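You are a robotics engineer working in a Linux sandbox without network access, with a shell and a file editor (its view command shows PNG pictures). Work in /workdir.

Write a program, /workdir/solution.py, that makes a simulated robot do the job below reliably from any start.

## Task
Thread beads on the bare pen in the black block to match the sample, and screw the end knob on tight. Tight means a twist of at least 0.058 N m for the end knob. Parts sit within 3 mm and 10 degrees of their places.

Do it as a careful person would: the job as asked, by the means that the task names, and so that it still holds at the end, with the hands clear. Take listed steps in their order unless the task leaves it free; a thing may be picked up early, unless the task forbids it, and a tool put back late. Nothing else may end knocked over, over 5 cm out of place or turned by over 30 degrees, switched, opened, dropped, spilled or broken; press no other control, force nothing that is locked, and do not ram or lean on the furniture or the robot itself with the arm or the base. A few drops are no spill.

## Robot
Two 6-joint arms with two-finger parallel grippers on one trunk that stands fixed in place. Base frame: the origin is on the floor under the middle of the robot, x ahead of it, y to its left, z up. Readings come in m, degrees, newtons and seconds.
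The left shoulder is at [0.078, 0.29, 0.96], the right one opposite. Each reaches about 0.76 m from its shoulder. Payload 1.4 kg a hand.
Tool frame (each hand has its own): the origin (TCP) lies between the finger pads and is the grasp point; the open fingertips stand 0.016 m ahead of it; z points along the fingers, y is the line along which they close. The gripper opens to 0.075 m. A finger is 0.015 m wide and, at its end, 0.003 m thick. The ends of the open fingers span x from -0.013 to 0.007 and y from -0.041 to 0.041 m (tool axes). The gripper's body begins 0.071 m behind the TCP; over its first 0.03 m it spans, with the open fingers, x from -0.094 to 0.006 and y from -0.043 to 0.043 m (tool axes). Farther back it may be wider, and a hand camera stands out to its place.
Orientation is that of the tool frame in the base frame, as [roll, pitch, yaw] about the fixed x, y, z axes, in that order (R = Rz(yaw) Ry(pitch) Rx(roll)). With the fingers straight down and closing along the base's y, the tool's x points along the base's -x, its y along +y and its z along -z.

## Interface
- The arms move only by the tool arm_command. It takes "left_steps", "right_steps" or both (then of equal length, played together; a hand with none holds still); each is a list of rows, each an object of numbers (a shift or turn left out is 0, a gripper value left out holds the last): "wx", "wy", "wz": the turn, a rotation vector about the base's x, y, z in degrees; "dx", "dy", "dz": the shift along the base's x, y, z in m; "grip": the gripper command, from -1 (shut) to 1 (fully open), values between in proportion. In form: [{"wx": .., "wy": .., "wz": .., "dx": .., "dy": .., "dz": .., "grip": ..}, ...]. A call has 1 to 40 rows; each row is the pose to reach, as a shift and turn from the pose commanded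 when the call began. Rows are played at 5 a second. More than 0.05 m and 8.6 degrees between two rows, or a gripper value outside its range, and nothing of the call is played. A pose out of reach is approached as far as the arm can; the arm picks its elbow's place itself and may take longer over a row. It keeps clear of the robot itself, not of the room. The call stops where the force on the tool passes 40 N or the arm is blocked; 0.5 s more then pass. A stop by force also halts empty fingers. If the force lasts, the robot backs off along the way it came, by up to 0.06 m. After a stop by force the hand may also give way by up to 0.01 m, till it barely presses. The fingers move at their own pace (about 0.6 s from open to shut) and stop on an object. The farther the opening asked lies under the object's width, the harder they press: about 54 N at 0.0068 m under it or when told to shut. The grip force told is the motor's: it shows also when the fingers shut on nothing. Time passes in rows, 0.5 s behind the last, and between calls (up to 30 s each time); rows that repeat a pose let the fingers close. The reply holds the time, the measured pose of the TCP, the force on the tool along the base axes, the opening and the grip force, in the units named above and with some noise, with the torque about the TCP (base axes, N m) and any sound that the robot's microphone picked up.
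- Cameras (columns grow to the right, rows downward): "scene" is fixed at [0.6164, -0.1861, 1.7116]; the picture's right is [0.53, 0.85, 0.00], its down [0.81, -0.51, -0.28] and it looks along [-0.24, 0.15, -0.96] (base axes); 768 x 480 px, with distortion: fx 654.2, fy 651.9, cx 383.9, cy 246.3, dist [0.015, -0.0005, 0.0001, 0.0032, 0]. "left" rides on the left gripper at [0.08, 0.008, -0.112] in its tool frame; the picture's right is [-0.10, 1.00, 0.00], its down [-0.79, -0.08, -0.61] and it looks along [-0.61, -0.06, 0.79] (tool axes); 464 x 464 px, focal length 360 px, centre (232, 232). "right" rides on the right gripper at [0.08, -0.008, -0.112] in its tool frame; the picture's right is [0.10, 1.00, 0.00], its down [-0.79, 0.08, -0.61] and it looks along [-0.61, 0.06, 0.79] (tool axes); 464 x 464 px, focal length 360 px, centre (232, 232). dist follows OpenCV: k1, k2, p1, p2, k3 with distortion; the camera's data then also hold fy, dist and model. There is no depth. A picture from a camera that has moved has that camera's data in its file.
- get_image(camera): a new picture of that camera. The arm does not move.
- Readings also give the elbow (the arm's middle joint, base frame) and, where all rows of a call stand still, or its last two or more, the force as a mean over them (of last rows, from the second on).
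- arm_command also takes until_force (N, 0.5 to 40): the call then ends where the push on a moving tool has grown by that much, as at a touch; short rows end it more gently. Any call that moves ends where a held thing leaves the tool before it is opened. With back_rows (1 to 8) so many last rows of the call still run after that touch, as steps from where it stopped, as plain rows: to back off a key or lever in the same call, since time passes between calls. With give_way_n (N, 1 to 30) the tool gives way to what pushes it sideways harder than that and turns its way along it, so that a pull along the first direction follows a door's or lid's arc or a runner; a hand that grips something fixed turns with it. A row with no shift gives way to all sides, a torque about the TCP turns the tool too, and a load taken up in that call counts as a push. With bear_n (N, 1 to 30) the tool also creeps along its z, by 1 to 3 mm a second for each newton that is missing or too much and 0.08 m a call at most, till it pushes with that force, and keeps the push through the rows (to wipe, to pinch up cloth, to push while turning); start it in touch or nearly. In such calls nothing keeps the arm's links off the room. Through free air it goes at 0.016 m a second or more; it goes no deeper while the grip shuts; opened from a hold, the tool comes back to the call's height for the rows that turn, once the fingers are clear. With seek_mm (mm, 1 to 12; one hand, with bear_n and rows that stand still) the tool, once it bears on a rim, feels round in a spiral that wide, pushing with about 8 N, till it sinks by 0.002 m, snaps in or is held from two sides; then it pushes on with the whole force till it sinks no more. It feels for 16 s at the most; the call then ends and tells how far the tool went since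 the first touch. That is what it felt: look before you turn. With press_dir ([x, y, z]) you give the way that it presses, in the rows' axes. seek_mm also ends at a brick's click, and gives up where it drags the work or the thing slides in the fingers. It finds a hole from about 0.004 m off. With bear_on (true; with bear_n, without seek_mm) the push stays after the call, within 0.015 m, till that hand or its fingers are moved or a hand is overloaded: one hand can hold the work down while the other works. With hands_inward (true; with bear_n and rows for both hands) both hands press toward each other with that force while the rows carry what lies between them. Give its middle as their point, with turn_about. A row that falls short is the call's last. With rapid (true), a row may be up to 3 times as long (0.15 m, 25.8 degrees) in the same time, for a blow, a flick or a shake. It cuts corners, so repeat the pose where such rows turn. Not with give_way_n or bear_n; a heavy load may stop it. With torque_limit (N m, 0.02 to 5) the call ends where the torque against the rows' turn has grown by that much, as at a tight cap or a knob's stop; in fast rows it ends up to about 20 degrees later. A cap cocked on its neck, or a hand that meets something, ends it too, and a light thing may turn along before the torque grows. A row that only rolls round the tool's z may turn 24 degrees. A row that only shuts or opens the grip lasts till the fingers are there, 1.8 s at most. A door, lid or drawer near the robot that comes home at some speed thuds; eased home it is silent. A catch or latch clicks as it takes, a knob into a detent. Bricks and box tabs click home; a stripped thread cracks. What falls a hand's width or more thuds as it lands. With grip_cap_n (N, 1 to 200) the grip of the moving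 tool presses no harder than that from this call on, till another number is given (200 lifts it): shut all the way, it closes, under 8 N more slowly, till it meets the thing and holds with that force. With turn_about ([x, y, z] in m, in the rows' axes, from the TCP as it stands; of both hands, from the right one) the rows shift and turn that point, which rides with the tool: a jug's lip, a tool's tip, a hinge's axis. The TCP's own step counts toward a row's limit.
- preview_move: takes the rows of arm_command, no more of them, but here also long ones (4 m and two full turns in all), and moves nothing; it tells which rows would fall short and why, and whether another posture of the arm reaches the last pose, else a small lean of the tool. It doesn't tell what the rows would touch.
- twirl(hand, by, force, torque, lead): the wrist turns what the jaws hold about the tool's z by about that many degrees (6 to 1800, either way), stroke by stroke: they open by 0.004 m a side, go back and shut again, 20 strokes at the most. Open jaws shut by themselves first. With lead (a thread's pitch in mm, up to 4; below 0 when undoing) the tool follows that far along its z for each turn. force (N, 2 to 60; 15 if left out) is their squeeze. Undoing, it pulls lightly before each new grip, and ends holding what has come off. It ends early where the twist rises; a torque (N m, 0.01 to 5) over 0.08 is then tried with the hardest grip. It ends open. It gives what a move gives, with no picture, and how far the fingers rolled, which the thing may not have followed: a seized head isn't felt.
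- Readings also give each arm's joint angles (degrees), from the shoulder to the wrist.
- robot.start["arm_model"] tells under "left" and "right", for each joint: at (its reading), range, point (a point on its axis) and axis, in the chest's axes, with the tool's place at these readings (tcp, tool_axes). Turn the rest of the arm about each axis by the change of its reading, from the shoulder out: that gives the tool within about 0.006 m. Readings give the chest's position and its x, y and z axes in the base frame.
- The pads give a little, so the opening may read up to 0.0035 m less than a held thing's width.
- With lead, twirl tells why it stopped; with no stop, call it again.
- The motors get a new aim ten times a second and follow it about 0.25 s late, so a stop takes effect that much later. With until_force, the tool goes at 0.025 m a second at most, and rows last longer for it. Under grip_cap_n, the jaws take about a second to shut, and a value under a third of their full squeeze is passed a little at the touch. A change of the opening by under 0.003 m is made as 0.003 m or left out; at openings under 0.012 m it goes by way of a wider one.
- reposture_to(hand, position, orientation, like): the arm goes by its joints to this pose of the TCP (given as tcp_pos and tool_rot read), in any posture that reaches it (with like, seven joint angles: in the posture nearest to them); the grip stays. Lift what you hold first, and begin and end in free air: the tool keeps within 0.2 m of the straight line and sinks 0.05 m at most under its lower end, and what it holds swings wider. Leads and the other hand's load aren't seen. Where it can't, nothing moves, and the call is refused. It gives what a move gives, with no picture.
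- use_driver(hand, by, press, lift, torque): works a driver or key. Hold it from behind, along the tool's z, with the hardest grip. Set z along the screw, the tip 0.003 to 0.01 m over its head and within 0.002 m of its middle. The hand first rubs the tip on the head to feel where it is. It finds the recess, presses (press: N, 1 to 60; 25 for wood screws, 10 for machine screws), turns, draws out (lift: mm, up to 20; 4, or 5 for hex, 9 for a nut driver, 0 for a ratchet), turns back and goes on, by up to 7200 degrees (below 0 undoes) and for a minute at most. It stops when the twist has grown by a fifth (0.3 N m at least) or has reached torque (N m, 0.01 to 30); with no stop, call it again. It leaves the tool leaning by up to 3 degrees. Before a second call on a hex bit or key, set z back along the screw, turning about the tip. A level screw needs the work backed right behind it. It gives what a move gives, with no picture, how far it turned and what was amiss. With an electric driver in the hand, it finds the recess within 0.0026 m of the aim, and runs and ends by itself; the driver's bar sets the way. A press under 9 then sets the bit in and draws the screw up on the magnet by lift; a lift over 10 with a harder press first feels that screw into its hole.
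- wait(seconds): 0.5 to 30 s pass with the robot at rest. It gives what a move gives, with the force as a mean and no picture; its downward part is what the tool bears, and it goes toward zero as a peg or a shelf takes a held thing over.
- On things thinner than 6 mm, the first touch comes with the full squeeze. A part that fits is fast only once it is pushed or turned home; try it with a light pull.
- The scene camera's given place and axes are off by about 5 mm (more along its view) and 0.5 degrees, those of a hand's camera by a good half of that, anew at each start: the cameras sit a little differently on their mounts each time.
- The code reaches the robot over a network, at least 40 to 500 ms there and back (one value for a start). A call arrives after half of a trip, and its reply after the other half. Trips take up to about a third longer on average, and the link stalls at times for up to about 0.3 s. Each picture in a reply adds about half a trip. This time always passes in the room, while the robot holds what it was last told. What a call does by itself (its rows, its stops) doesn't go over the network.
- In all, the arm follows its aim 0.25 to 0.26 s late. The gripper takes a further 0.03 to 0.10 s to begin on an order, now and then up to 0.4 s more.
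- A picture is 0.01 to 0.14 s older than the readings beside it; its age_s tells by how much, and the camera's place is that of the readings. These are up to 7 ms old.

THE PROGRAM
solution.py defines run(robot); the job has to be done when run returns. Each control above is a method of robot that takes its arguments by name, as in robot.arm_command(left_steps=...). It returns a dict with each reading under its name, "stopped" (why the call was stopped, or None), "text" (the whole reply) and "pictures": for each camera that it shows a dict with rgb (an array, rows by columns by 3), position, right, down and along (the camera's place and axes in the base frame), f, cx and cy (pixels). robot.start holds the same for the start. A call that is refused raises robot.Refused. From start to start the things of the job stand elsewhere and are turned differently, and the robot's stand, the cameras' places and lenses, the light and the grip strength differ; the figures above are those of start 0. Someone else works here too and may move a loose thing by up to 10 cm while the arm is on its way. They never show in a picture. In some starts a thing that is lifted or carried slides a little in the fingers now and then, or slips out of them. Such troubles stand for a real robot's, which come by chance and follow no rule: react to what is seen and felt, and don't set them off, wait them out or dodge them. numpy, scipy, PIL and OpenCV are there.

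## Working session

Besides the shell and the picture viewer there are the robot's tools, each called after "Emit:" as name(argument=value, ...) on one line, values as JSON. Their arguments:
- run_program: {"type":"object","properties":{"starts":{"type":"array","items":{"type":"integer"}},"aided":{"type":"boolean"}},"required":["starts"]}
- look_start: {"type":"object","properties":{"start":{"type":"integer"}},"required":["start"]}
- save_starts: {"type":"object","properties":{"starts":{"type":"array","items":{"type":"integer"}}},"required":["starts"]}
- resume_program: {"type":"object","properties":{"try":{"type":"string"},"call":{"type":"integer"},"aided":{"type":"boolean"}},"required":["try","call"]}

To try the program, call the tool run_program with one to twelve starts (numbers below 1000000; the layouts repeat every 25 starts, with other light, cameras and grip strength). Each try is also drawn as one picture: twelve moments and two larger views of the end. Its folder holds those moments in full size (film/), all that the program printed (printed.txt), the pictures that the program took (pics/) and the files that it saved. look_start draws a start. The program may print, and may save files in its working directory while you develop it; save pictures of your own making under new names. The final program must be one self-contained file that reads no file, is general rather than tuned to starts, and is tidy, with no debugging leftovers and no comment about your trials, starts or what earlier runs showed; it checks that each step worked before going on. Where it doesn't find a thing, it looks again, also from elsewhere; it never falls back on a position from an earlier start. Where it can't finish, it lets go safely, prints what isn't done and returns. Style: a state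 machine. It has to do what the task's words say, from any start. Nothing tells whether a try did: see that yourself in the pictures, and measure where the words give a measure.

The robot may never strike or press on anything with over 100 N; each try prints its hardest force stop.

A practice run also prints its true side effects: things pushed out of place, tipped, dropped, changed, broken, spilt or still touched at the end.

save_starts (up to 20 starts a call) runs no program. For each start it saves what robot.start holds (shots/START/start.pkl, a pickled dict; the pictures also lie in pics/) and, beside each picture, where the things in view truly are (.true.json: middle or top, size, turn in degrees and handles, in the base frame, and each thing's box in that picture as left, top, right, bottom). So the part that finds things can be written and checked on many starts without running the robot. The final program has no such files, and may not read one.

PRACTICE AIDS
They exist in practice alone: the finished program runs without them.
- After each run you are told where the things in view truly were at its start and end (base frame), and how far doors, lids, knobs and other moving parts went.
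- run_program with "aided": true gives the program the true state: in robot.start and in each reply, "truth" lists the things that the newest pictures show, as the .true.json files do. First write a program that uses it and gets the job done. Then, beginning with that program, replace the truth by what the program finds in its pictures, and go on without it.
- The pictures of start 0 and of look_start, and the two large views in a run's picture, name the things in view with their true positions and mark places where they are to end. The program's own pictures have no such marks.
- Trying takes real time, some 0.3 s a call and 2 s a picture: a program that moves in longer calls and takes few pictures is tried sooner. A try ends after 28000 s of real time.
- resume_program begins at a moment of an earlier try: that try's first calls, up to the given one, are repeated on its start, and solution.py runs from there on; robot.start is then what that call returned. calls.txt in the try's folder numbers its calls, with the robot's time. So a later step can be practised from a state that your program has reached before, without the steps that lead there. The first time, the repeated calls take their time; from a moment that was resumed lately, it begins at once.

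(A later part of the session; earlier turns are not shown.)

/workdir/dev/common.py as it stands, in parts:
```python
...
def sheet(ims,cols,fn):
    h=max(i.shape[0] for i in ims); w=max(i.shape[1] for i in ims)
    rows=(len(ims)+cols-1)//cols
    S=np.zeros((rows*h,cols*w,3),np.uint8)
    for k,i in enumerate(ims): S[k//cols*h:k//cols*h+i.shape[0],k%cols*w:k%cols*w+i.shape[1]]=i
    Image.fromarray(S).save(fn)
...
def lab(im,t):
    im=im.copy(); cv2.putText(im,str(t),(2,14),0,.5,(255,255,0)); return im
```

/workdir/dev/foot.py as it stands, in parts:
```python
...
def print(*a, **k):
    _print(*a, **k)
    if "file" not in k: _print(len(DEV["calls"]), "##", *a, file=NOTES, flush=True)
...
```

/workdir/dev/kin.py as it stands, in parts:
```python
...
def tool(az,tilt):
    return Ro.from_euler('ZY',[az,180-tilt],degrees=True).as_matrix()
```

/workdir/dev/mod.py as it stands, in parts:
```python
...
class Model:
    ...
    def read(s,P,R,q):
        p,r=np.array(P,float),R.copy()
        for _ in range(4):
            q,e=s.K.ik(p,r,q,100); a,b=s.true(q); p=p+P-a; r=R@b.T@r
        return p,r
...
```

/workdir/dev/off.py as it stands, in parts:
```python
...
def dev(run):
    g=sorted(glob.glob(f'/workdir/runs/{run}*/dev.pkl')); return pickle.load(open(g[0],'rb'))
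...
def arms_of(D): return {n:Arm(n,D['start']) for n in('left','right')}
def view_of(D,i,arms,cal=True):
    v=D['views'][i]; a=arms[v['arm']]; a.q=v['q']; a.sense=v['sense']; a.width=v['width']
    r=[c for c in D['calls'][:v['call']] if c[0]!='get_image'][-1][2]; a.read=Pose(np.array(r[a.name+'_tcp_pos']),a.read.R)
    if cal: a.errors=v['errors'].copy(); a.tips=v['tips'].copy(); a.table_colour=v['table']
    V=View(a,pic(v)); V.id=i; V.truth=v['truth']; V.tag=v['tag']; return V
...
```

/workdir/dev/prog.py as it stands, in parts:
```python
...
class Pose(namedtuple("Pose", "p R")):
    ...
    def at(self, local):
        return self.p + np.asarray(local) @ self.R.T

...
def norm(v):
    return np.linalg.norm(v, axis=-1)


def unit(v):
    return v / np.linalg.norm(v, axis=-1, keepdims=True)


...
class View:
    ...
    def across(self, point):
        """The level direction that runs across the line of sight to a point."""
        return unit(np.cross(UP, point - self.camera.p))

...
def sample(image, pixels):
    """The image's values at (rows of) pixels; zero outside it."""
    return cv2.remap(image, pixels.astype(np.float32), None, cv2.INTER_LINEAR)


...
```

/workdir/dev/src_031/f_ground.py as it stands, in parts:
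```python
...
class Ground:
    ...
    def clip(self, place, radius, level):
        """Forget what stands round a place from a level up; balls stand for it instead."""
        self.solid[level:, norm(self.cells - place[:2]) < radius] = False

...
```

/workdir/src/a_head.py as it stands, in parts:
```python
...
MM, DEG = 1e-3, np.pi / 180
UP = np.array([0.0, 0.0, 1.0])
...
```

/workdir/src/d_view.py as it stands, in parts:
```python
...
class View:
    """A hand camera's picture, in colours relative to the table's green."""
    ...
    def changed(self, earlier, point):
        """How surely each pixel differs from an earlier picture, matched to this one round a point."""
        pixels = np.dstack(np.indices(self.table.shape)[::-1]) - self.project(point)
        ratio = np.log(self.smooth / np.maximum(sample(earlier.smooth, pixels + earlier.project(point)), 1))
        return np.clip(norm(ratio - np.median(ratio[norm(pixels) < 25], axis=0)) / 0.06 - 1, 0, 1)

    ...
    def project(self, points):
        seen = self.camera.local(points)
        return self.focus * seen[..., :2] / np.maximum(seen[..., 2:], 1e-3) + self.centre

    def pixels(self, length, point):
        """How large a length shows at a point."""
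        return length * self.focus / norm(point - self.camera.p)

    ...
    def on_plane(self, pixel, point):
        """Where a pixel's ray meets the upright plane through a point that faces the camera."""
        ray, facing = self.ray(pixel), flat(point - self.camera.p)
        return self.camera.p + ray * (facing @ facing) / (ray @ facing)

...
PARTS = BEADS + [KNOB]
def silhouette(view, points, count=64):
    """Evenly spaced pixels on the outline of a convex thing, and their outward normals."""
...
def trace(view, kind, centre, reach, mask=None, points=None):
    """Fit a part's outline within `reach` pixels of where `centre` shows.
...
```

View /workdir/start0/pics/000_scene.png

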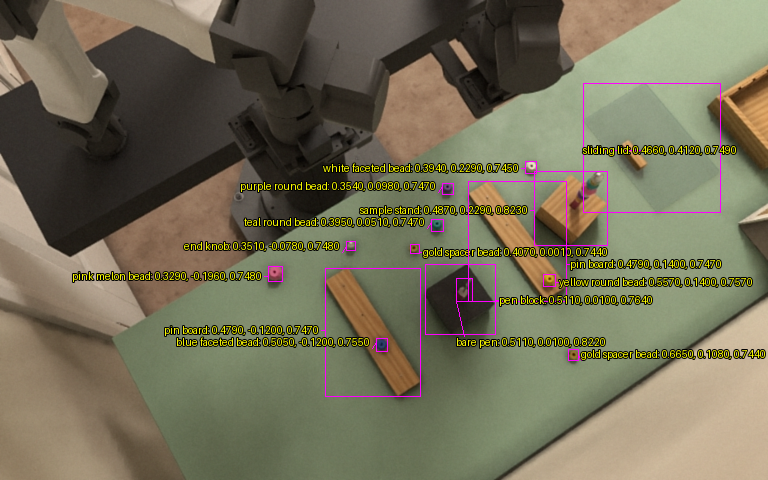

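```bash
cd /workdir/dev; cat w18.py; cat w14.py; grep -n -A22 "^1[56][0-9] .*thread" ../runs/032_start103/notes.txt | head -60
```

```text
from off import *
import sys
# crops round the pen's tip
ims=[]; R=45
for arg in sys.argv[1:]:
    if arg.startswith('R'): R=int(arg[1:]); continue
    if '_' in arg: D=dev(arg); A=arms_of(D); F=D['fits']; continue
    V=view_of(D,int(arg),A); f=min(F,key=lambda f:abs(f['view']-V.id)); x,y=np.int32(V.project(f['tip']))
    im=cv2.copyMakeBorder(V.rgb,299,299,299,299,0)[299+y-R:299+y+R,299+x-R:299+x+R][::-1,::-1]
    im=cv2.resize(im,(200,200),interpolation=cv2.INTER_CUBIC); ims.append(lab(np.uint8(255*(im/255.)**.75),arg))
sheet(ims,8,'a.png')
from off import *
import sys
# held-part fits: observer variants
K={k.name:k for k in PARTS}
def fits(runs):
    for run in runs:
        D=dev(run); A=arms_of(D)
        for f in D.get('fits',[]):
            yield run[-3:],f,view_of(D,f['view'],A),(None if f['own'] else view_of(D,f['plate'],A)),K[f['kind']]
def tile(V,kind,c,text,R=20,S=150,mask=None):
    x,y=np.int32(V.project(c)); Z=S/(2*R); src=V.rgb if mask is None else np.uint8(np.dstack([mask]*3)*255)
    im=cv2.resize(cv2.copyMakeBorder(src,199,199,199,199,0)[199+y-R:199+y+R,199+x-R:199+x+R],(S,S),interpolation=cv2.INTER_CUBIC); im=np.uint8(255*(im/255.)**.7)
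    for p in silhouette(V,c+kind.points,24)[0]: cv2.circle(im,tuple(np.int32((p-[x-R,y-R]+.5)*Z)),1,(255,0,0),-1)
    return lab(im[::-1,::-1].copy(),text)
if __name__=='__main__':
    ims=[];seen=set()
    for run,f,V,P,kind in fits(sys.argv[1:]):
        if P is not None and kind.name in('gold','white','knob') and (run,f['plate']) not in seen:
            seen.add((run,f['plate'])); m=V.mask(kind)*V.changed(P)
            fit=trace(V,kind,f['part'],V.pixels(5*MM,f['part']),m); c=V.on_plane(fit.pixel,f['part'])
            ims+=[tile(V,kind,c,'%s:%d %.2f'%(run,V.id,fit.share)),tile(V,kind,c,'',mask=(m+V.changed(P))/2)]
    sheet(ims[:50],10,'a.png')
70:159   thread -50.00000000000001 -133.61861332490446 1.238464969560028 0.28014416127908626
71-163     land [-0.5 -2.1 -0.1] [-0.5 -2.1  0. ]
72-165    55 part [-0.1 -0.  -0.4] 0.64
73-165    56 part [-4.1  2.1  6. ] 0.36
74-165    56 rod 4.2 0.092
75-165    55 rod -3.9 0.091
76-165   miss 8.01 [-2.3 -5.4  5. ]
77-166     land [-0.6  0.6 -1.1] [-0.5  0.6  0. ]
78-167     land [-0.9 -0.6  0. ] [-0.9 -0.6  0. ]
79-168     land [0.8 0.2 0.2] [0.8 0.2 0. ]
80-169     land [-0.5 -0.2  1. ] [-0.5 -0.1  0. ]
81-170     land [ 0.1  0.9 -0. ] [0.1 0.9 0. ]
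82-171     land [ 0.  -0.1 -0.8] [ 0.1 -0.2  0. ]
83-173    57 part [-0.3 -0.1 -0.4] 0.62
84-173    58 part [-4.3  2.2  5.5] 0.52
85-173    58 rod 4.0 0.091
86-173    57 rod -3.5 0.094
87-173   miss 0.39 [-1.7 -5.1  5. ]
88-174   sunk [-1.1 -5.7 -3.6]
89-174 ## align: the white did not go onto the rod
90-178   thread -50.00000000000001 -138.6186133249045 1.2471916158199987 0.28014416127908626
91-183     land [-0.8 -2.3 -1.9] [-0.7 -2.4  0. ]
92-185    60 part [-0.2 -0.1 -0.4] 0.66
```

```bash
cd /workdir/dev; cat > w22.py <<'E'
from off import *
import sys
K={k.name:k for k in PARTS}
def fits(runs):
    for run in runs:
        D=dev(run); A=arms_of(D)
        for f in D.get('fits',[]):
            yield run[-3:],f,lambda i,D=D,A=A:view_of(D,i,A),K[f['kind']]
def tile(V,kind,cs,text,R=26,S=190,mask=None,c0=None):
    x,y=np.int32(V.project(cs[0] if c0 is None else c0)); Z=S/(2*R); src=V.rgb if mask is None else np.uint8(np.dstack([np.clip(mask,0,1)]*3)*255)
    im=cv2.resize(cv2.copyMakeBorder(src,199,199,199,199,0)[199+y-R:199+y+R,199+x-R:199+x+R],(S,S),interpolation=cv2.INTER_CUBIC); im=np.uint8(255*(im/255.)**.7)
    for c,col in zip(cs,[(255,0,0),(0,0,255),(0,255,0)]):
        for p in silhouette(V,c+kind.points,24)[0]: cv2.circle(im,tuple(np.int32((p-[x-R,y-R]+.5)*Z)),1,col,-1)
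    return lab(im[::-1,::-1].copy(),text)
if __name__=='__main__':
    ims=[]; want=set(map(int,sys.argv[2:]))
    for run,f,G,kind in fits(sys.argv[1:2]):
        if f['view'] in want:
            V,P,part=G(f['view']),G(f['plate']),f['part']
            mask=(V.mask(kind)+.5)*V.changed(P,part-15*MM*UP)-.5
            fit=trace(V,kind,part,V.pixels(4.5*MM,part),mask); c=V.on_plane(fit.pixel,part)
            ims+=[tile(V,kind,[part],'%d'%V.id),tile(V,kind,[c],'%.2f'%fit.share,c0=part),tile(P,kind,[c],'plate',c0=part),tile(V,kind,[c],'',mask=(mask+.5)/1.5,c0=part)]
    sheet(ims,8,'a.png')
E
python - <<'E'
import sys; sys.path.insert(0,'/workdir/dev')
from off import *
D=dev('032_start103'); print([(f['view'],f['kind'][0]) for f in D['fits']])
E
python w22.py 032_start103 56 58 61 63 65 67
```

```text
[(40, 'g'), (42, 'g'), (48, 'p'), (50, 'p'), (56, 'w'), (58, 'w'), (61, 'w'), (63, 'w'), (65, 'w'), (67, 'w'), (69, 'w'), (71, 'w'), (74, 'w'), (76, 'w'), (78, 'w'), (80, 'w'), (106, 'w'), (108, 'w'), (114, 'p'), (116, 'p'), (122, 't'), (124, 't'), (126, 't'), (128, 't'), (134, 'g'), (136, 'g'), (138, 'g'), (140, 'g'), (142, 'g'), (144, 'g'), (146, 'g'), (149, 'g'), (151, 'g'), (153, 'g'), (155, 'g'), (157, 'g'), (159, 'g'), (161, 'g'), (164, 'g'), (166, 'g'), (168, 'g'), (170, 'g'), (172, 'g'), (174, 'g'), (176, 'g'), (191, 'g'), (193, 'g'), (195, 'g'), (201, 'k'), (203, 'k'), (205, 'k'), (207, 'k'), (209, 'k'), (213, 'k'), (215, 'k'), (217, 'k'), (219, 'k'), (221, 'k')]
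```

View /workdir/dev/a.png

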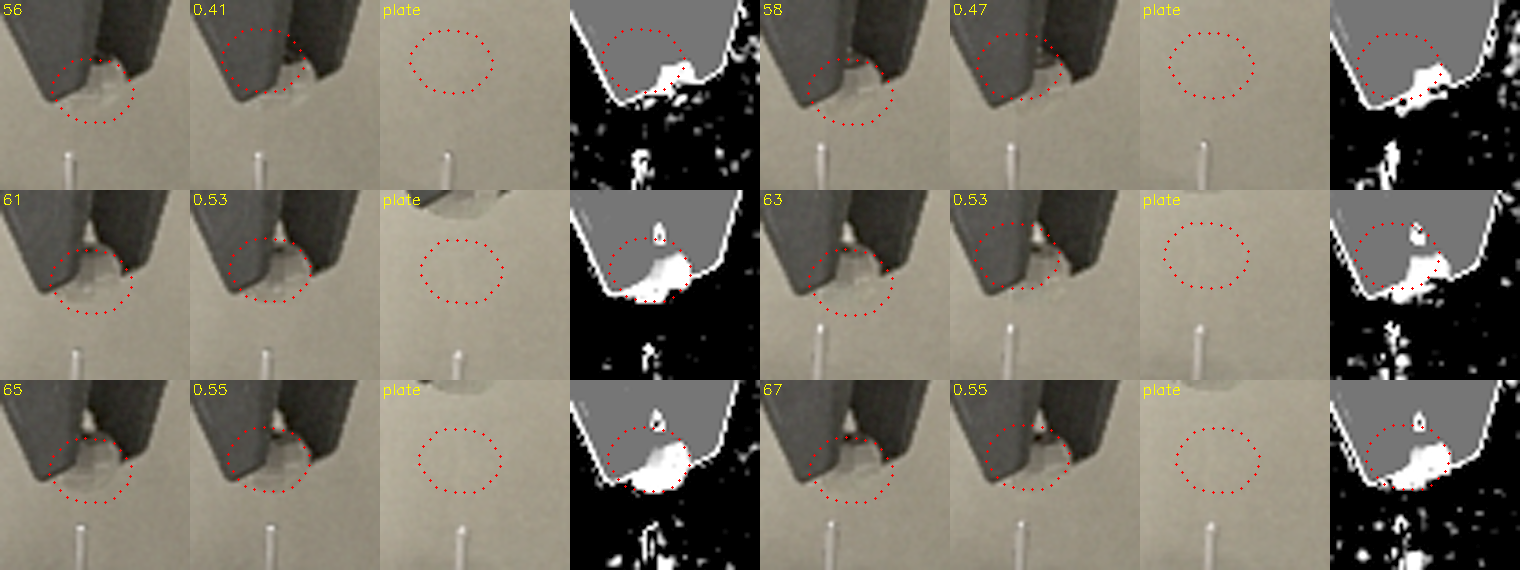

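```bash
cd /workdir/dev; cat > w23.py <<'E'
from w22 import *
import prog
def finger(w,s,top=-4):
    k=(16-top)/24
    P=[(x,y,z) for z,xs,ys in [(16,(-7,5),(0,3)),(top,(-7-13*k,5),(0,3+7*k))] for x in xs for y in ys]
    return (np.array(P)*MM+[0,w/2,0])*[1,s,1]
if __name__=='__main__':
  ims=[]; seen=set()
  for run in sys.argv[1:]:
    D=dev(run); A=arms_of(D)
    for f in D['fits']:
        key=(run,f['kind'])
        if key in seen or f['kind'] not in('purple','knob'): continue
        seen.add(key); kind=K[f['kind']]
        O=view_of(D,f['own'],A); w=D['views'][f['own']]['width']; V=view_of(D,f['view'],A); P=view_of(D,f['plate'],A); part=f['part']
        mask=(V.mask(kind)+.5)*V.changed(P,part-15*MM*UP)-.5
        fit=trace(V,kind,part,V.pixels(4.5*MM,part),mask); c=V.on_plane(fit.pixel,part)
        R=int(V.pixels(22*MM,part)); S=300; x,y=np.int32(V.project(c+6*MM*UP)); Z=S/(2*R)
        im=cv2.resize(cv2.copyMakeBorder(V.rgb,199,199,199,199,0)[199+y-R:199+y+R,199+x-R:199+x+R],(S,S),interpolation=cv2.INTER_CUBIC); im=np.uint8(255*(im/255.)**.6)
        for pts,col in [(c+kind.points,(255,0,0))]+[(O.tool.at(finger(w,s))+c-part,(0,0,255)) for s in(-1,1)]:
            for p in silhouette(V,pts,40)[0]: cv2.circle(im,tuple(np.int32((p-[x-R,y-R]+.5)*Z)),1,col,-1)
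        ims.append(lab(im[::-1,::-1].copy(),'%s %d w%.1f'%(run[-3:],V.id,w*1e3)))
  sheet(ims[:15],5,'a.png')
E
python w23.py 032_start101 032_start103 032_start108 032_start110 032_start112 032_start120 032_start123
```

```text
(no output)
```

View /workdir/dev/a.png

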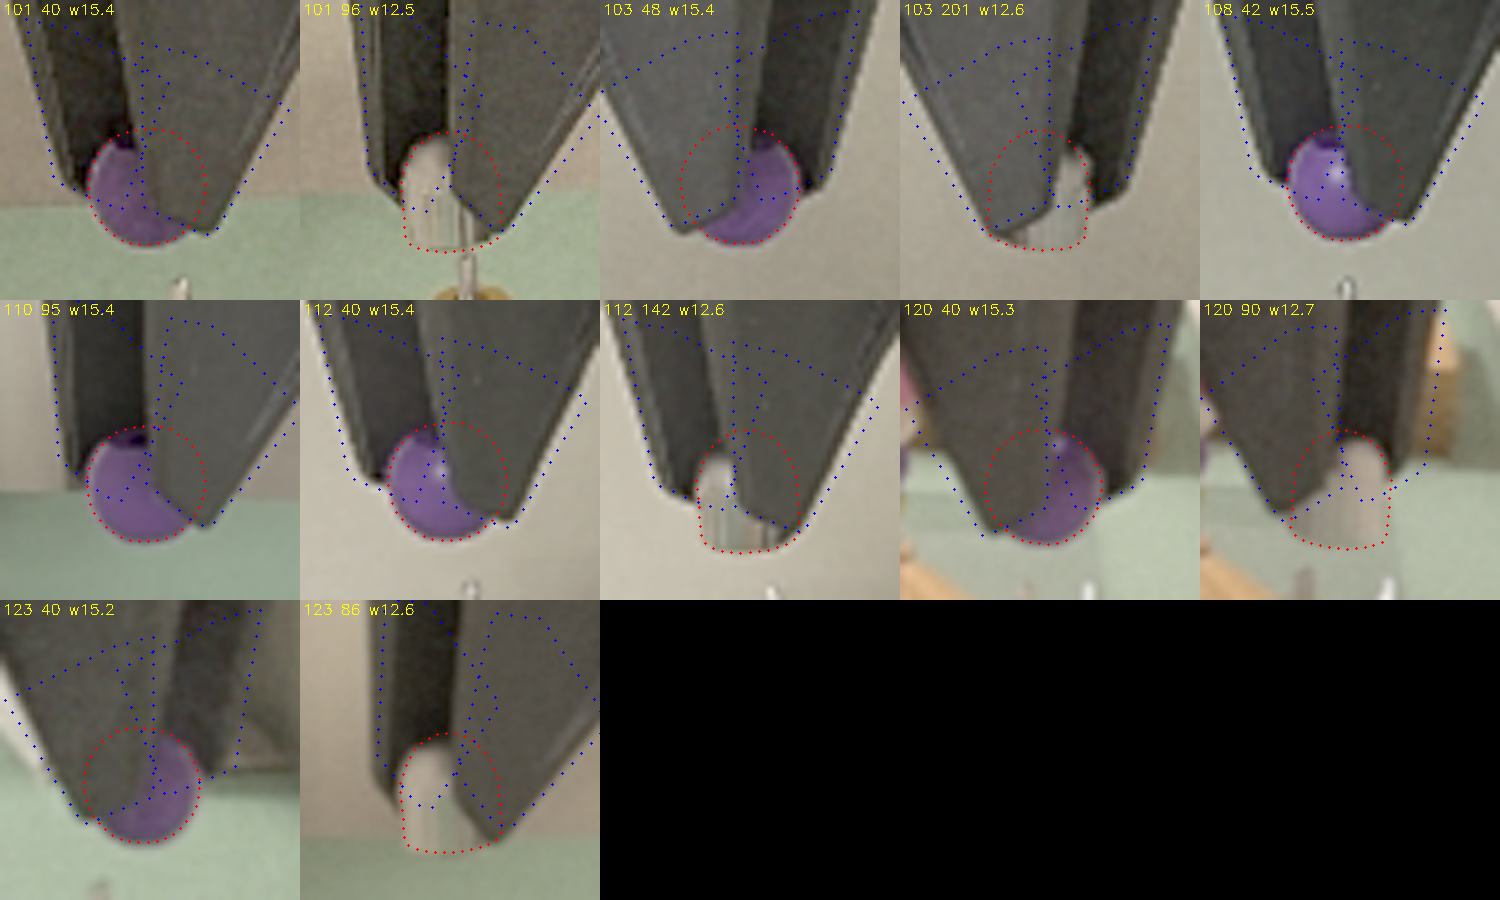

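```bash
cd /workdir/dev; cat > w24.py <<'E'
from w22 import *
import prog,pickle
def finger(w,s,top=-8):
    k=(16-top)/24
    P=[(x,y,z) for z,xs,ys in [(16,(-7,5),(0,3)),(top,(-7-13*k,5),(0,3+7*k))] for x in xs for y in ys]
    return (np.array(P)*MM+[0,w/2,0])*[1,s,1]
def load(runs):
    out=[]
    for run in runs:
        D=dev(run); A=arms_of(D)
        for f in D['fits']:
            O=view_of(D,f['own'],A); V=view_of(D,f['view'],A); P=view_of(D,f['plate'],A)
            out.append((run[-3:],f,O,V,P,D['views'][f['own']]['width']))
    return out
def outline_fit(view,rim,normals,reach,mask,pull=0,size=1,fine=2.5):
    step = 0.2
    offsets = np.arange(-1.5 * reach - 4, 1.5 * reach + 4, step)
    strips = rim[:, None] + normals[:, None] * offsets[:, None]
    def beside(image, pixels): return sample(image, strips + normals[:, None] * pixels)
    def best_shift(score, around, span,pull):
        shifts = around + span * np.dstack(np.meshgrid(*[np.linspace(-1, 1, 21)] * 2)).reshape(-1, 2)
        places = np.dstack(np.broadcast_arrays((shifts @ normals.T - offsets[0]) / step, np.arange(len(rim))))
        values = sample(score, places)
        best = (values.mean(axis=1)-pull*(norm(shifts)/reach)**2).argmax()
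        return shifts[best], values[best]
    outer, inner = beside(view.smooth, 0.7), beside(view.smooth, -0.7)
    edge = norm(outer - inner) / (0.05 * norm(outer + inner + view.smooth_table))
    depths = np.array([0.7, 1.5, 2.5]) * size
    inside, outside = [np.mean([beside(mask, side * depth) for depth in depths], axis=0) for side in (-1, 1)]
    outside = np.maximum(outside, 0)
    score = 0.6 * np.maximum(inside, 0) * edge / (1 + edge) + 0.4 * (inside - outside)
    shift, values = best_shift(score, np.zeros(2), reach,pull)
    window = np.ones((1, round(3 / step)))
    crest = (edge / (0.3 + cv2.dilate(edge, window))) ** 2
    shift, _ = best_shift(crest * cv2.dilate(np.maximum(inside - outside, 0), window), shift, fine,0)
    return shift,np.mean(values > 0.15), values.mean()
def clear_of(rim,hulls,margin):
    return np.array([all(cv2.pointPolygonTest(h.astype(np.float32),tuple(map(float,p)),True)<-margin for h in hulls) for p in rim])
def hand_fit(V,P,tool,w,kind,part):
    near,far=sorted([tool.at(finger(w,s)) for s in(-1,1)],key=lambda p:norm(p[0]-V.camera.p))
    H=lambda p:silhouette(V,p,64)
    (rn,nn),(rf,nf),(rp,np_)=H(near),H(far),H(part+kind.points)
    along=unit(V.project(tool.at([0,0,.016]))-V.project(tool.at([-.005,0,0])))
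    kn=(nn@along>-.5)&clear_of(rn,[rf],1); kf=(nf@along>-.5)&clear_of(rf,[rn,rp],1)
    rim,nor=np.vstack([rn[kn],rf[kf]]),np.vstack([nn[kn],nf[kf]])
    ch=V.changed(P,part-15*MM*UP)
    dark=np.float32(np.clip(-1.5-3*V.colour[...,2],0,1)*ch*(1-V.mask(kind)))
    sh,share,sc=outline_fit(V,rim,nor,V.pixels(5*MM,part),dark)
    return sh,share,rim,rn,rf,ch
def part_fit(V,kind,part,sh,rn,ch,pull):
    rp,np_=silhouette(V,part+kind.points); k=clear_of(rp,[rn],1)
    mask=(V.mask(kind)+.5)*ch-.5
    s2,share,sc=outline_fit(V,rp[k]+sh,np_[k],V.pixels(3.5*MM,part),np.float32(mask),pull,fine=1.5)
    return s2,share,rp[k]+sh+s2
def mm(V,part,sh):
    d=V.on_plane(V.project(part)+sh,part)-part; return np.array([d@V.across(part),d[2]])*1e3
if __name__=='__main__':
    G={}; ims=[]
    for run,f,O,V,P,w in load(sys.argv[1:]):
        kind=K[f['kind']]; part=f['part']
        sh,share,rim,rn,rf,ch=hand_fit(V,P,O.tool,w,kind,part)
        s2,sh2,rp=part_fit(V,kind,part,sh,rn,ch,.2)
        key=(run,f['plate'],kind.name)
        if key not in G or len(G[key])==1 and kind.name in('white','knob'):
            R=int(V.pixels(18*MM,part)); S=190; x,y=np.int32(V.project(part+4*MM*UP)); Z=S/(2*R)
            im=cv2.resize(cv2.copyMakeBorder(V.rgb,199,199,199,199,0)[199+y-R:199+y+R,199+x-R:199+x+R],(S,S),interpolation=cv2.INTER_CUBIC); im=np.uint8(255*(im/255.)**.6)
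            for pts,col in[(rim+sh,(0,0,255)),(rp,(255,0,0))]:
                for p in pts[::2]: cv2.circle(im,tuple(np.int32((p-[x-R,y-R]+.5)*Z)),1,col,-1)
            if kind.name in('white','knob'): ims.append(lab(im[::-1,::-1].copy(),'%s %d'%(run,V.id)))
        G.setdefault(key,[]).append(np.r_[mm(V,part,sh),share,mm(V,part,sh+s2)-mm(V,part,sh),sh2])
    for key,r in G.items():
        r=np.array(r); print('%s %3d %-6s n%d'%(*key,len(r)),'hand %5.1f %5.1f sd %.1f %.1f sh %.1f | part %5.1f %5.1f sd %.1f %.1f sh %.1f'%(*np.median(r[:,:2],0),*r[:,:2].std(0),r[:,2].min(),*np.median(r[:,3:5],0),*r[:,3:5].std(0),r[:,5].min()))
    sheet(ims[:40],8,'a.png')
E
python w24.py 032_start101 032_start103 032_start108 032_start110 032_start112 032_start120 032_start123
```

```text
bash:  6320 Killed                     python w24.py 032_start101 032_start103 032_start108 032_start110 032_start112 032_start120 032_start123
```

View /workdir/dev/a.png

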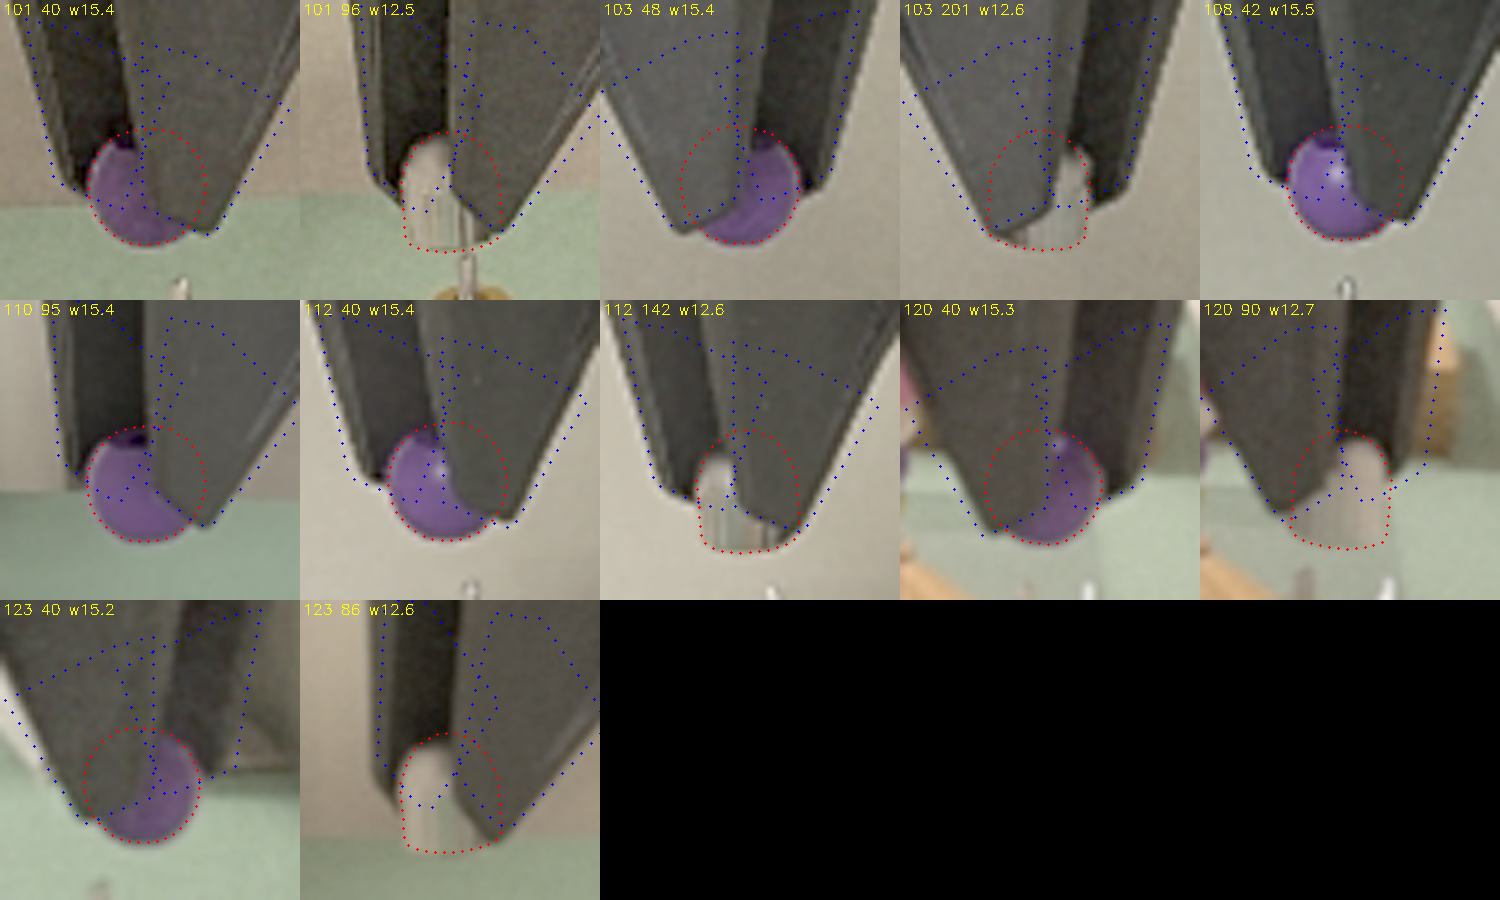

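```bash
cd /workdir/dev; python - <<'E'
s=open('w24.py').read()
s=s.replace("    out=[]\n","").replace("out.append((run[-3:],f,O,V,P,D['views'][f['own']]['width']))","yield (run[-3:],f,O,V,P,D['views'][f['own']]['width'])").replace("    return out\n","")
open('w24.py','w').write(s)
E
python w24.py 032_start101 032_start103 032_start108 032_start110 032_start112 032_start120 032_start123
```

```text
101  30 gold   n2 hand   0.8  -0.7 sd 0.1 0.1 sh 0.9 | part  -1.7  -0.6 sd 0.5 0.2 sh 0.9
101  38 purple n3 hand   1.3  -0.6 sd 0.2 0.3 sh 0.9 | part  -0.9  -0.4 sd 0.2 0.1 sh 0.9
101  48 white  n7 hand   1.1  -0.8 sd 0.2 0.2 sh 0.9 | part  -0.9  -1.2 sd 0.3 0.1 sh 0.8
101  66 pink   n2 hand   0.8  -0.9 sd 0.1 0.0 sh 0.9 | part  -1.7   0.4 sd 0.1 0.0 sh 0.9
101  74 teal   n2 hand   1.0  -0.6 sd 0.2 0.5 sh 0.9 | part  -0.9  -0.1 sd 0.0 0.3 sh 0.9
101  82 gold   n4 hand   1.3  -0.6 sd 0.2 0.2 sh 0.9 | part  -1.3  -1.1 sd 0.2 0.2 sh 0.9
101  94 knob   n2 hand  -0.1  -0.8 sd 0.0 0.1 sh 0.9 | part  -1.3  -0.1 sd 0.1 0.2 sh 0.8
103  38 gold   n2 hand   0.6   1.5 sd 0.2 0.1 sh 0.9 | part   1.5   0.2 sd 0.1 0.1 sh 0.8
103  46 purple n2 hand   0.3   1.4 sd 0.0 0.2 sh 0.9 | part   1.5   0.6 sd 0.1 0.1 sh 0.9
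103  54 white  n2 hand  -0.1   1.6 sd 0.4 0.4 sh 0.8 | part   1.0  -0.4 sd 0.1 0.3 sh 0.3
103  59 white  n6 hand   0.6   1.5 sd 0.2 0.2 sh 0.8 | part   1.7   0.8 sd 0.5 0.6 sh 0.5
103  72 white  n4 hand   0.6   1.7 sd 0.2 0.1 sh 0.8 | part   1.5   0.9 sd 0.5 0.7 sh 0.5
103 104 white  n2 hand   0.4   1.6 sd 0.1 0.1 sh 0.9 | part   1.7   0.8 sd 0.2 0.4 sh 0.5
103 112 pink   n2 hand   0.4   1.4 sd 0.1 0.1 sh 0.9 | part   1.9   0.3 sd 0.1 0.1 sh 0.9
103 120 teal   n4 hand   0.0   1.6 sd 0.2 0.3 sh 0.9 | part   2.2   0.5 sd 0.1 0.1 sh 0.9
103 132 gold   n7 hand  -0.4   1.4 sd 0.8 0.4 sh 0.9 | part  -0.2  -1.0 sd 0.1 0.6 sh 0.8
103 147 gold   n7 hand  -0.1   1.0 sd 0.6 0.4 sh 0.9 | part  -0.3  -1.2 sd 0.1 0.1 sh 0.8
103 162 gold   n7 hand  -0.8   2.6 sd 0.6 0.5 sh 0.8 | part   1.1  -2.8 sd 0.1 0.1 sh 0.6
103 189 gold   n3 hand   0.3   1.5 sd 0.0 0.2 sh 0.9 | part   1.8  -0.4 sd 0.1 0.1 sh 0.9
103 199 knob   n5 hand   0.5   1.5 sd 0.4 0.1 sh 0.6 | part   1.7   0.9 sd 0.1 0.1 sh 0.9
103 211 knob   n5 hand   0.7   1.5 sd 0.3 0.3 sh 0.6 | part   1.0   1.1 sd 0.3 0.2 sh 0.8
108  30 gold   n3 hand   0.2   1.7 sd 1.0 2.2 sh 0.8 | part  -0.2  -1.4 sd 1.2 0.3 sh 0.1
108  40 purple n3 hand   0.0   3.2 sd 0.1 0.0 sh 0.8 | part   0.3  -2.4 sd 0.1 0.3 sh 0.9
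110  30 gold   n7 hand   0.1   1.2 sd 0.4 0.3 sh 0.9 | part  -2.7   0.4 sd 0.1 0.1 sh 0.7
110  45 gold   n7 hand   0.3   1.3 sd 0.4 0.5 sh 0.8 | part  -2.3   0.7 sd 0.1 0.1 sh 0.7
110  60 gold   n7 hand  -0.0   1.1 sd 0.4 0.4 sh 0.8 | part  -2.0   0.5 sd 0.1 0.1 sh 0.7
110  87 gold   n1 hand   0.4   1.5 sd 0.0 0.0 sh 0.8 | part   0.5  -1.7 sd 0.0 0.0 sh 0.8
110  93 purple n7 hand   0.3   1.2 sd 0.5 0.4 sh 0.9 | part  -0.6  -0.3 sd 0.2 0.1 sh 0.9
110 108 purple n2 hand  -0.4   1.2 sd 0.0 0.0 sh 0.9 | part  -0.4  -0.4 sd 0.1 0.0 sh 0.9
110 116 white  n3 hand   0.3   1.7 sd 0.2 0.5 sh 0.9 | part  -0.7  -0.7 sd 0.1 0.1 sh 0.8
110 123 white  n3 hand  -0.4   1.2 sd 0.3 0.4 sh 0.9 | part  -0.4  -0.5 sd 0.1 0.1 sh 0.8
110 133 pink   n4 hand   0.2   1.1 sd 0.2 0.2 sh 0.9 | part  -0.9  -0.3 sd 0.2 0.0 sh 1.0
110 142 pink   n4 hand  -0.2   1.4 sd 0.3 0.4 sh 0.8 | part  -0.7  -0.3 sd 0.1 0.1 sh 1.0
110 151 pink   n7 hand   0.1   1.4 sd 0.4 0.4 sh 0.9 | part  -0.6  -0.4 sd 0.0 0.1 sh 0.9
110 178 pink   n3 hand   0.4   1.0 sd 0.4 0.4 sh 0.8 | part   0.8  -0.7 sd 0.1 0.4 sh 0.9
110 188 teal   n2 hand  -0.3   1.2 sd 0.1 0.0 sh 0.9 | part  -0.7  -0.7 sd 0.1 0.0 sh 0.9
112  30 gold   n2 hand   1.0   0.3 sd 0.1 0.3 sh 1.0 | part  -1.4  -0.4 sd 0.1 0.1 sh 0.9
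112  38 purple n2 hand   0.9   0.0 sd 0.0 0.0 sh 0.9 | part  -0.5  -1.2 sd 0.1 0.0 sh 0.9
112  46 white  n7 hand   1.4   0.1 sd 0.3 0.2 sh 0.9 | part  -1.0   0.4 sd 0.2 0.1 sh 0.5
112  64 pink   n2 hand   0.9   0.3 sd 0.0 0.0 sh 0.9 | part  -1.2  -0.8 sd 0.2 0.0 sh 1.0
112  72 teal   n2 hand   0.9   0.2 sd 0.0 0.3 sh 0.9 | part  -1.0  -1.4 sd 0.1 0.1 sh 1.0
112  91 gold   n7 hand   3.7   4.1 sd 0.6 0.3 sh 0.8 | part   1.2   2.6 sd 0.3 0.2 sh 0.7
112 106 gold   n7 hand   4.8   3.9 sd 1.0 0.2 sh 0.7 | part   1.3   2.5 sd 0.3 0.1 sh 0.7
112 132 gold   n2 hand   1.2  -0.1 sd 0.1 0.1 sh 0.9 | part  -1.1  -0.8 sd 0.0 0.0 sh 0.9
112 140 knob   n2 hand  -2.1   4.9 sd 0.1 0.1 sh 0.8 | part   1.8  -0.8 sd 0.1 0.0 sh 0.3
120  30 gold   n2 hand  -0.7   1.6 sd 0.0 0.0 sh 0.9 | part   1.2  -0.4 sd 0.1 0.0 sh 0.9
120  38 purple n2 hand  -0.9   1.5 sd 0.2 0.1 sh 0.9 | part   0.9  -0.4 sd 0.0 0.1 sh 0.9
120  46 white  n5 hand  -0.9   1.3 sd 0.1 0.2 sh 0.9 | part   0.7  -0.7 sd 0.2 0.1 sh 0.8
120  60 pink   n3 hand  -0.9   1.6 sd 0.1 0.1 sh 0.9 | part   1.7  -0.4 sd 0.1 0.0 sh 0.9
120  70 teal   n3 hand  -0.6   1.4 sd 0.3 0.2 sh 0.9 | part   1.2   0.3 sd 0.1 0.1 sh 0.9
120  80 gold   n2 hand  -0.8   1.5 sd 0.1 0.1 sh 0.9 | part   0.8  -1.2 sd 0.1 0.1 sh 0.9
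120  88 knob   n3 hand  -0.9   1.2 sd 0.2 0.3 sh 0.9 | part  -0.7  -0.9 sd 0.3 0.1 sh 0.8
123  30 gold   n2 hand  -0.9   1.0 sd 0.1 0.3 sh 0.9 | part   0.7  -0.9 sd 0.2 0.0 sh 0.8
123  38 purple n2 hand  -1.9   0.6 sd 0.1 0.2 sh 0.8 | part   0.8  -0.7 sd 0.3 0.0 sh 0.9
123  46 white  n2 hand  -0.6   0.9 sd 0.0 0.2 sh 0.9 | part   1.7  -0.1 sd 0.0 0.1 sh 0.4
123  54 pink   n2 hand  -0.7   0.7 sd 0.1 0.0 sh 0.8 | part   1.1  -0.2 sd 0.0 0.0 sh 0.9
123  62 teal   n4 hand  -0.9   1.0 sd 0.3 0.2 sh 0.9 | part   1.2   0.5 sd 0.1 0.1 sh 0.8
123  74 gold   n3 hand  -0.9   0.7 sd 0.4 0.3 sh 0.9 | part   0.8   0.0 sd 0.2 0.1 sh 0.9
123  84 knob   n3 hand  -1.2   0.0 sd 0.4 0.1 sh 0.8 | part  -1.8   1.0 sd 0.1 0.2 sh 0.7
```

View /workdir/dev/a.png

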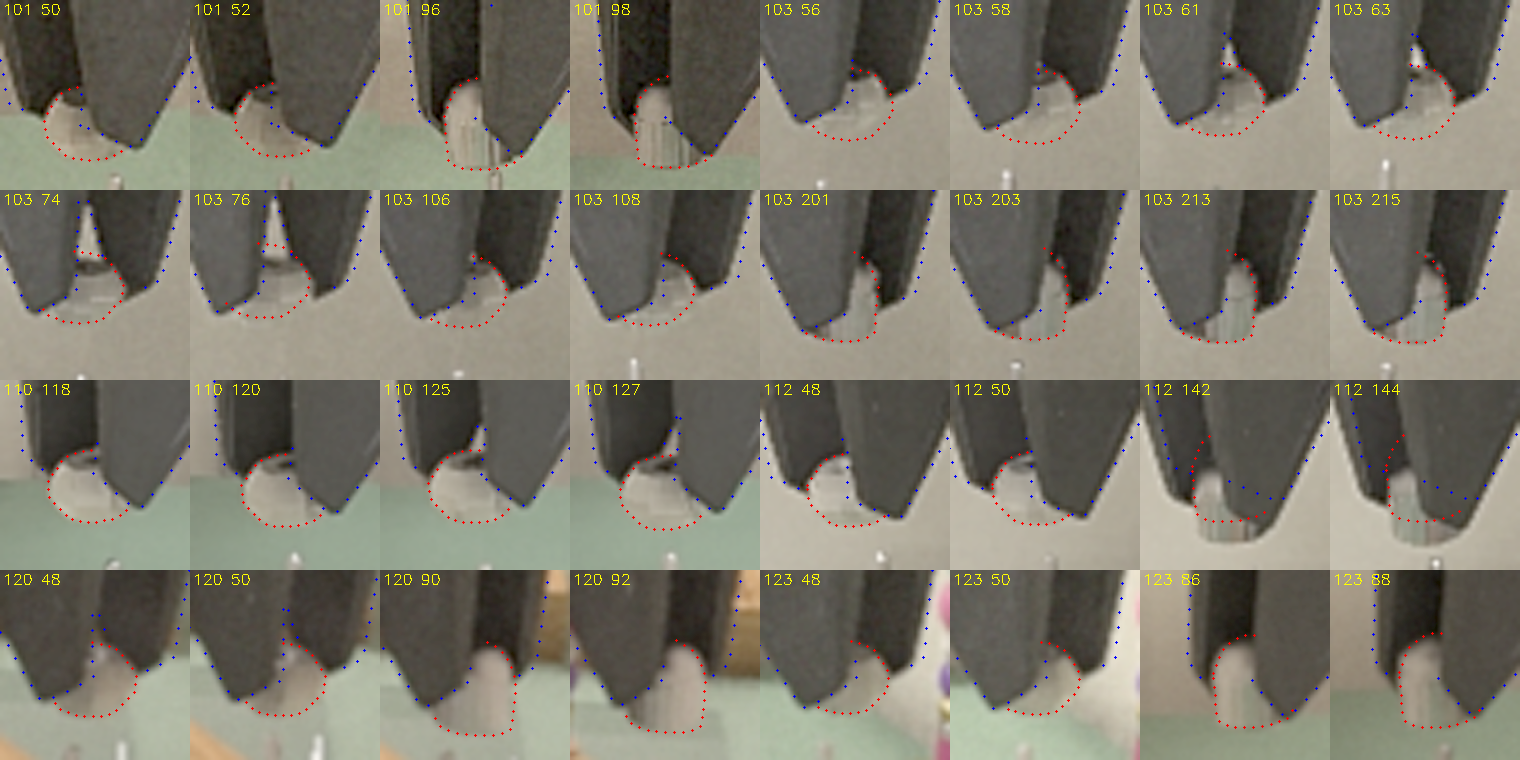

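```bash
cd /workdir/dev; cat > w25.py <<'E'
from w24 import *
import w24
from scipy.optimize import minimize
# refine finger shape: maximise edge strength with a per-view shift
def finger2(w,s,p):
    xf,xb,zt,xf2,xb2,y0,t0,t1=p
    P=[(x,y,z) for z,xs,ys in [(zt,(xb,xf),(y0,t0)),(-4,(xb2,xf2),(y0,t1))] for x in xs for y in ys]
    return (np.array(P)*MM+[0,w/2,0])*[1,s,1]
class Lite:
    def __init__(s,V): s.camera,s.focus,s.centre=V.camera,V.focus,V.centre; s.g=np.log(V.smooth).mean(2)
    project=View.project; pixels=View.pixels
S=[];seen=set()
for run,f,O,V,P,w in load(sys.argv[1:]):
    if f['kind'] in('purple','teal','pink','gold') and (run,f['plate']) not in seen and not(run=='112' and 90<f['plate']<110) and run!='108':
        seen.add((run,f['plate'])); kind=K[f['kind']]; part=f['part']
        sh,share,rim,rn,rf,ch=hand_fit(V,P,O.tool,w,kind,part); s2,_,_=part_fit(V,kind,part,sh,rn,ch,.2)
        S.append((Lite(V),O.tool,w,kind,part,sh+s2))
print(len(S))
def rims(V,tool,w,kind,part,p):
    near,far=sorted([tool.at(finger2(w,s,p)) for s in(-1,1)],key=lambda p:norm(p[0]-V.camera.p))
    H=lambda p:silhouette(V,p,96)
    (rn,nn),(rf,nf),(rp,np_)=H(near),H(far),H(part+kind.points)
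    along=unit(V.project(tool.at([0,0,.016]))-V.project(tool.at([-.005,0,0])))
    kn=(nn@along>-.5)&clear_of(rn,[rf],1); kf=(nf@along>-.5)&clear_of(rf,[rn,rp],1)
    return np.vstack([rn[kn],rf[kf]]),np.vstack([nn[kn],nf[kf]])
def cost(p,free=True):
    t=0; out=[]
    for V,tool,w,kind,part,sh in S:
        r,n=rims(V,tool,w,kind,part,p)
        g=np.dstack(np.meshgrid(*[np.linspace(-2.4,2.4,17)]*2)).reshape(-1,2)
        q=r+sh+g[:,None]
        e=np.clip(sample(V.g,q+.7*n)-sample(V.g,q-.7*n),0,.5).mean(1)-.004*(g**2).sum(1)
        t+=e.max(); out.append(g[e.argmax()])
    cost.out=np.array(out)
    return -t/len(S)
p=np.array([5,-7,16,5,-17.8,0,3,8.8]); best=cost(p); print(best)
for step in(1,1,.5,.5,.25):
    for i in range(8):
        for d in(step,-step):
            while True:
                q=p.copy(); q[i]+=d; c=cost(q)
                if c<best: p,best=q,c
                else: break
    print(p,best)
cost(p); print(cost.out.std(0),abs(cost.out).mean(0))
E
time python w25.py 032_start101 032_start103 032_start110 032_start112 032_start120 032_start123
```

```text
39
-0.31017585167848144
[  5.   -5.   16.    3.  -19.8  -7.    3.    8.8] -0.436009331676532
[  5.   -5.   16.    2.  -20.8  -7.    3.    8.8] -0.43858686021975996
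[  5.   -5.5  16.    2.  -20.8  -7.5   2.5   8.8] -0.44177845208339195
[  5.   -6.   16.    2.  -20.8  -7.5   2.5   8.8] -0.44189046476902094
[  5.    -5.75  16.     2.   -20.8   -7.5    2.5    8.8 ] -0.44198987769200254
[0.81 0.66] [0.52 0.49]
real	0m17.853s
user	0m17.865s
sys	0m0.328s
```

```bash
cd /workdir/dev; sed -i 's/for i in range(8):/for i in (0,1,2,3,4,6,7):/' w25.py; time python w25.py 032_start101 032_start103 032_start110 032_start112 032_start120 032_start123
```

```text
39
-0.31017585167848144
[  5.   -5.   16.    3.  -19.8   0.    3.    8.8] -0.38074366210472893
[  5.   -5.   16.    3.  -19.8   0.    3.    8.8] -0.38074366210472893
[  5.   -5.5  16.5   2.5 -20.8   0.    2.5   8.8] -0.3878744037427659
[  5.5  -6.   16.5   2.5 -20.8   0.    2.    8.3] -0.3916651113067528
[  5.5   -6.75  16.5    2.75 -21.3    0.     1.75   8.3 ] -0.3960113019534869
[0.8  0.62] [0.6 0.5]
real	0m17.144s
user	0m17.305s
sys	0m0.240s
```

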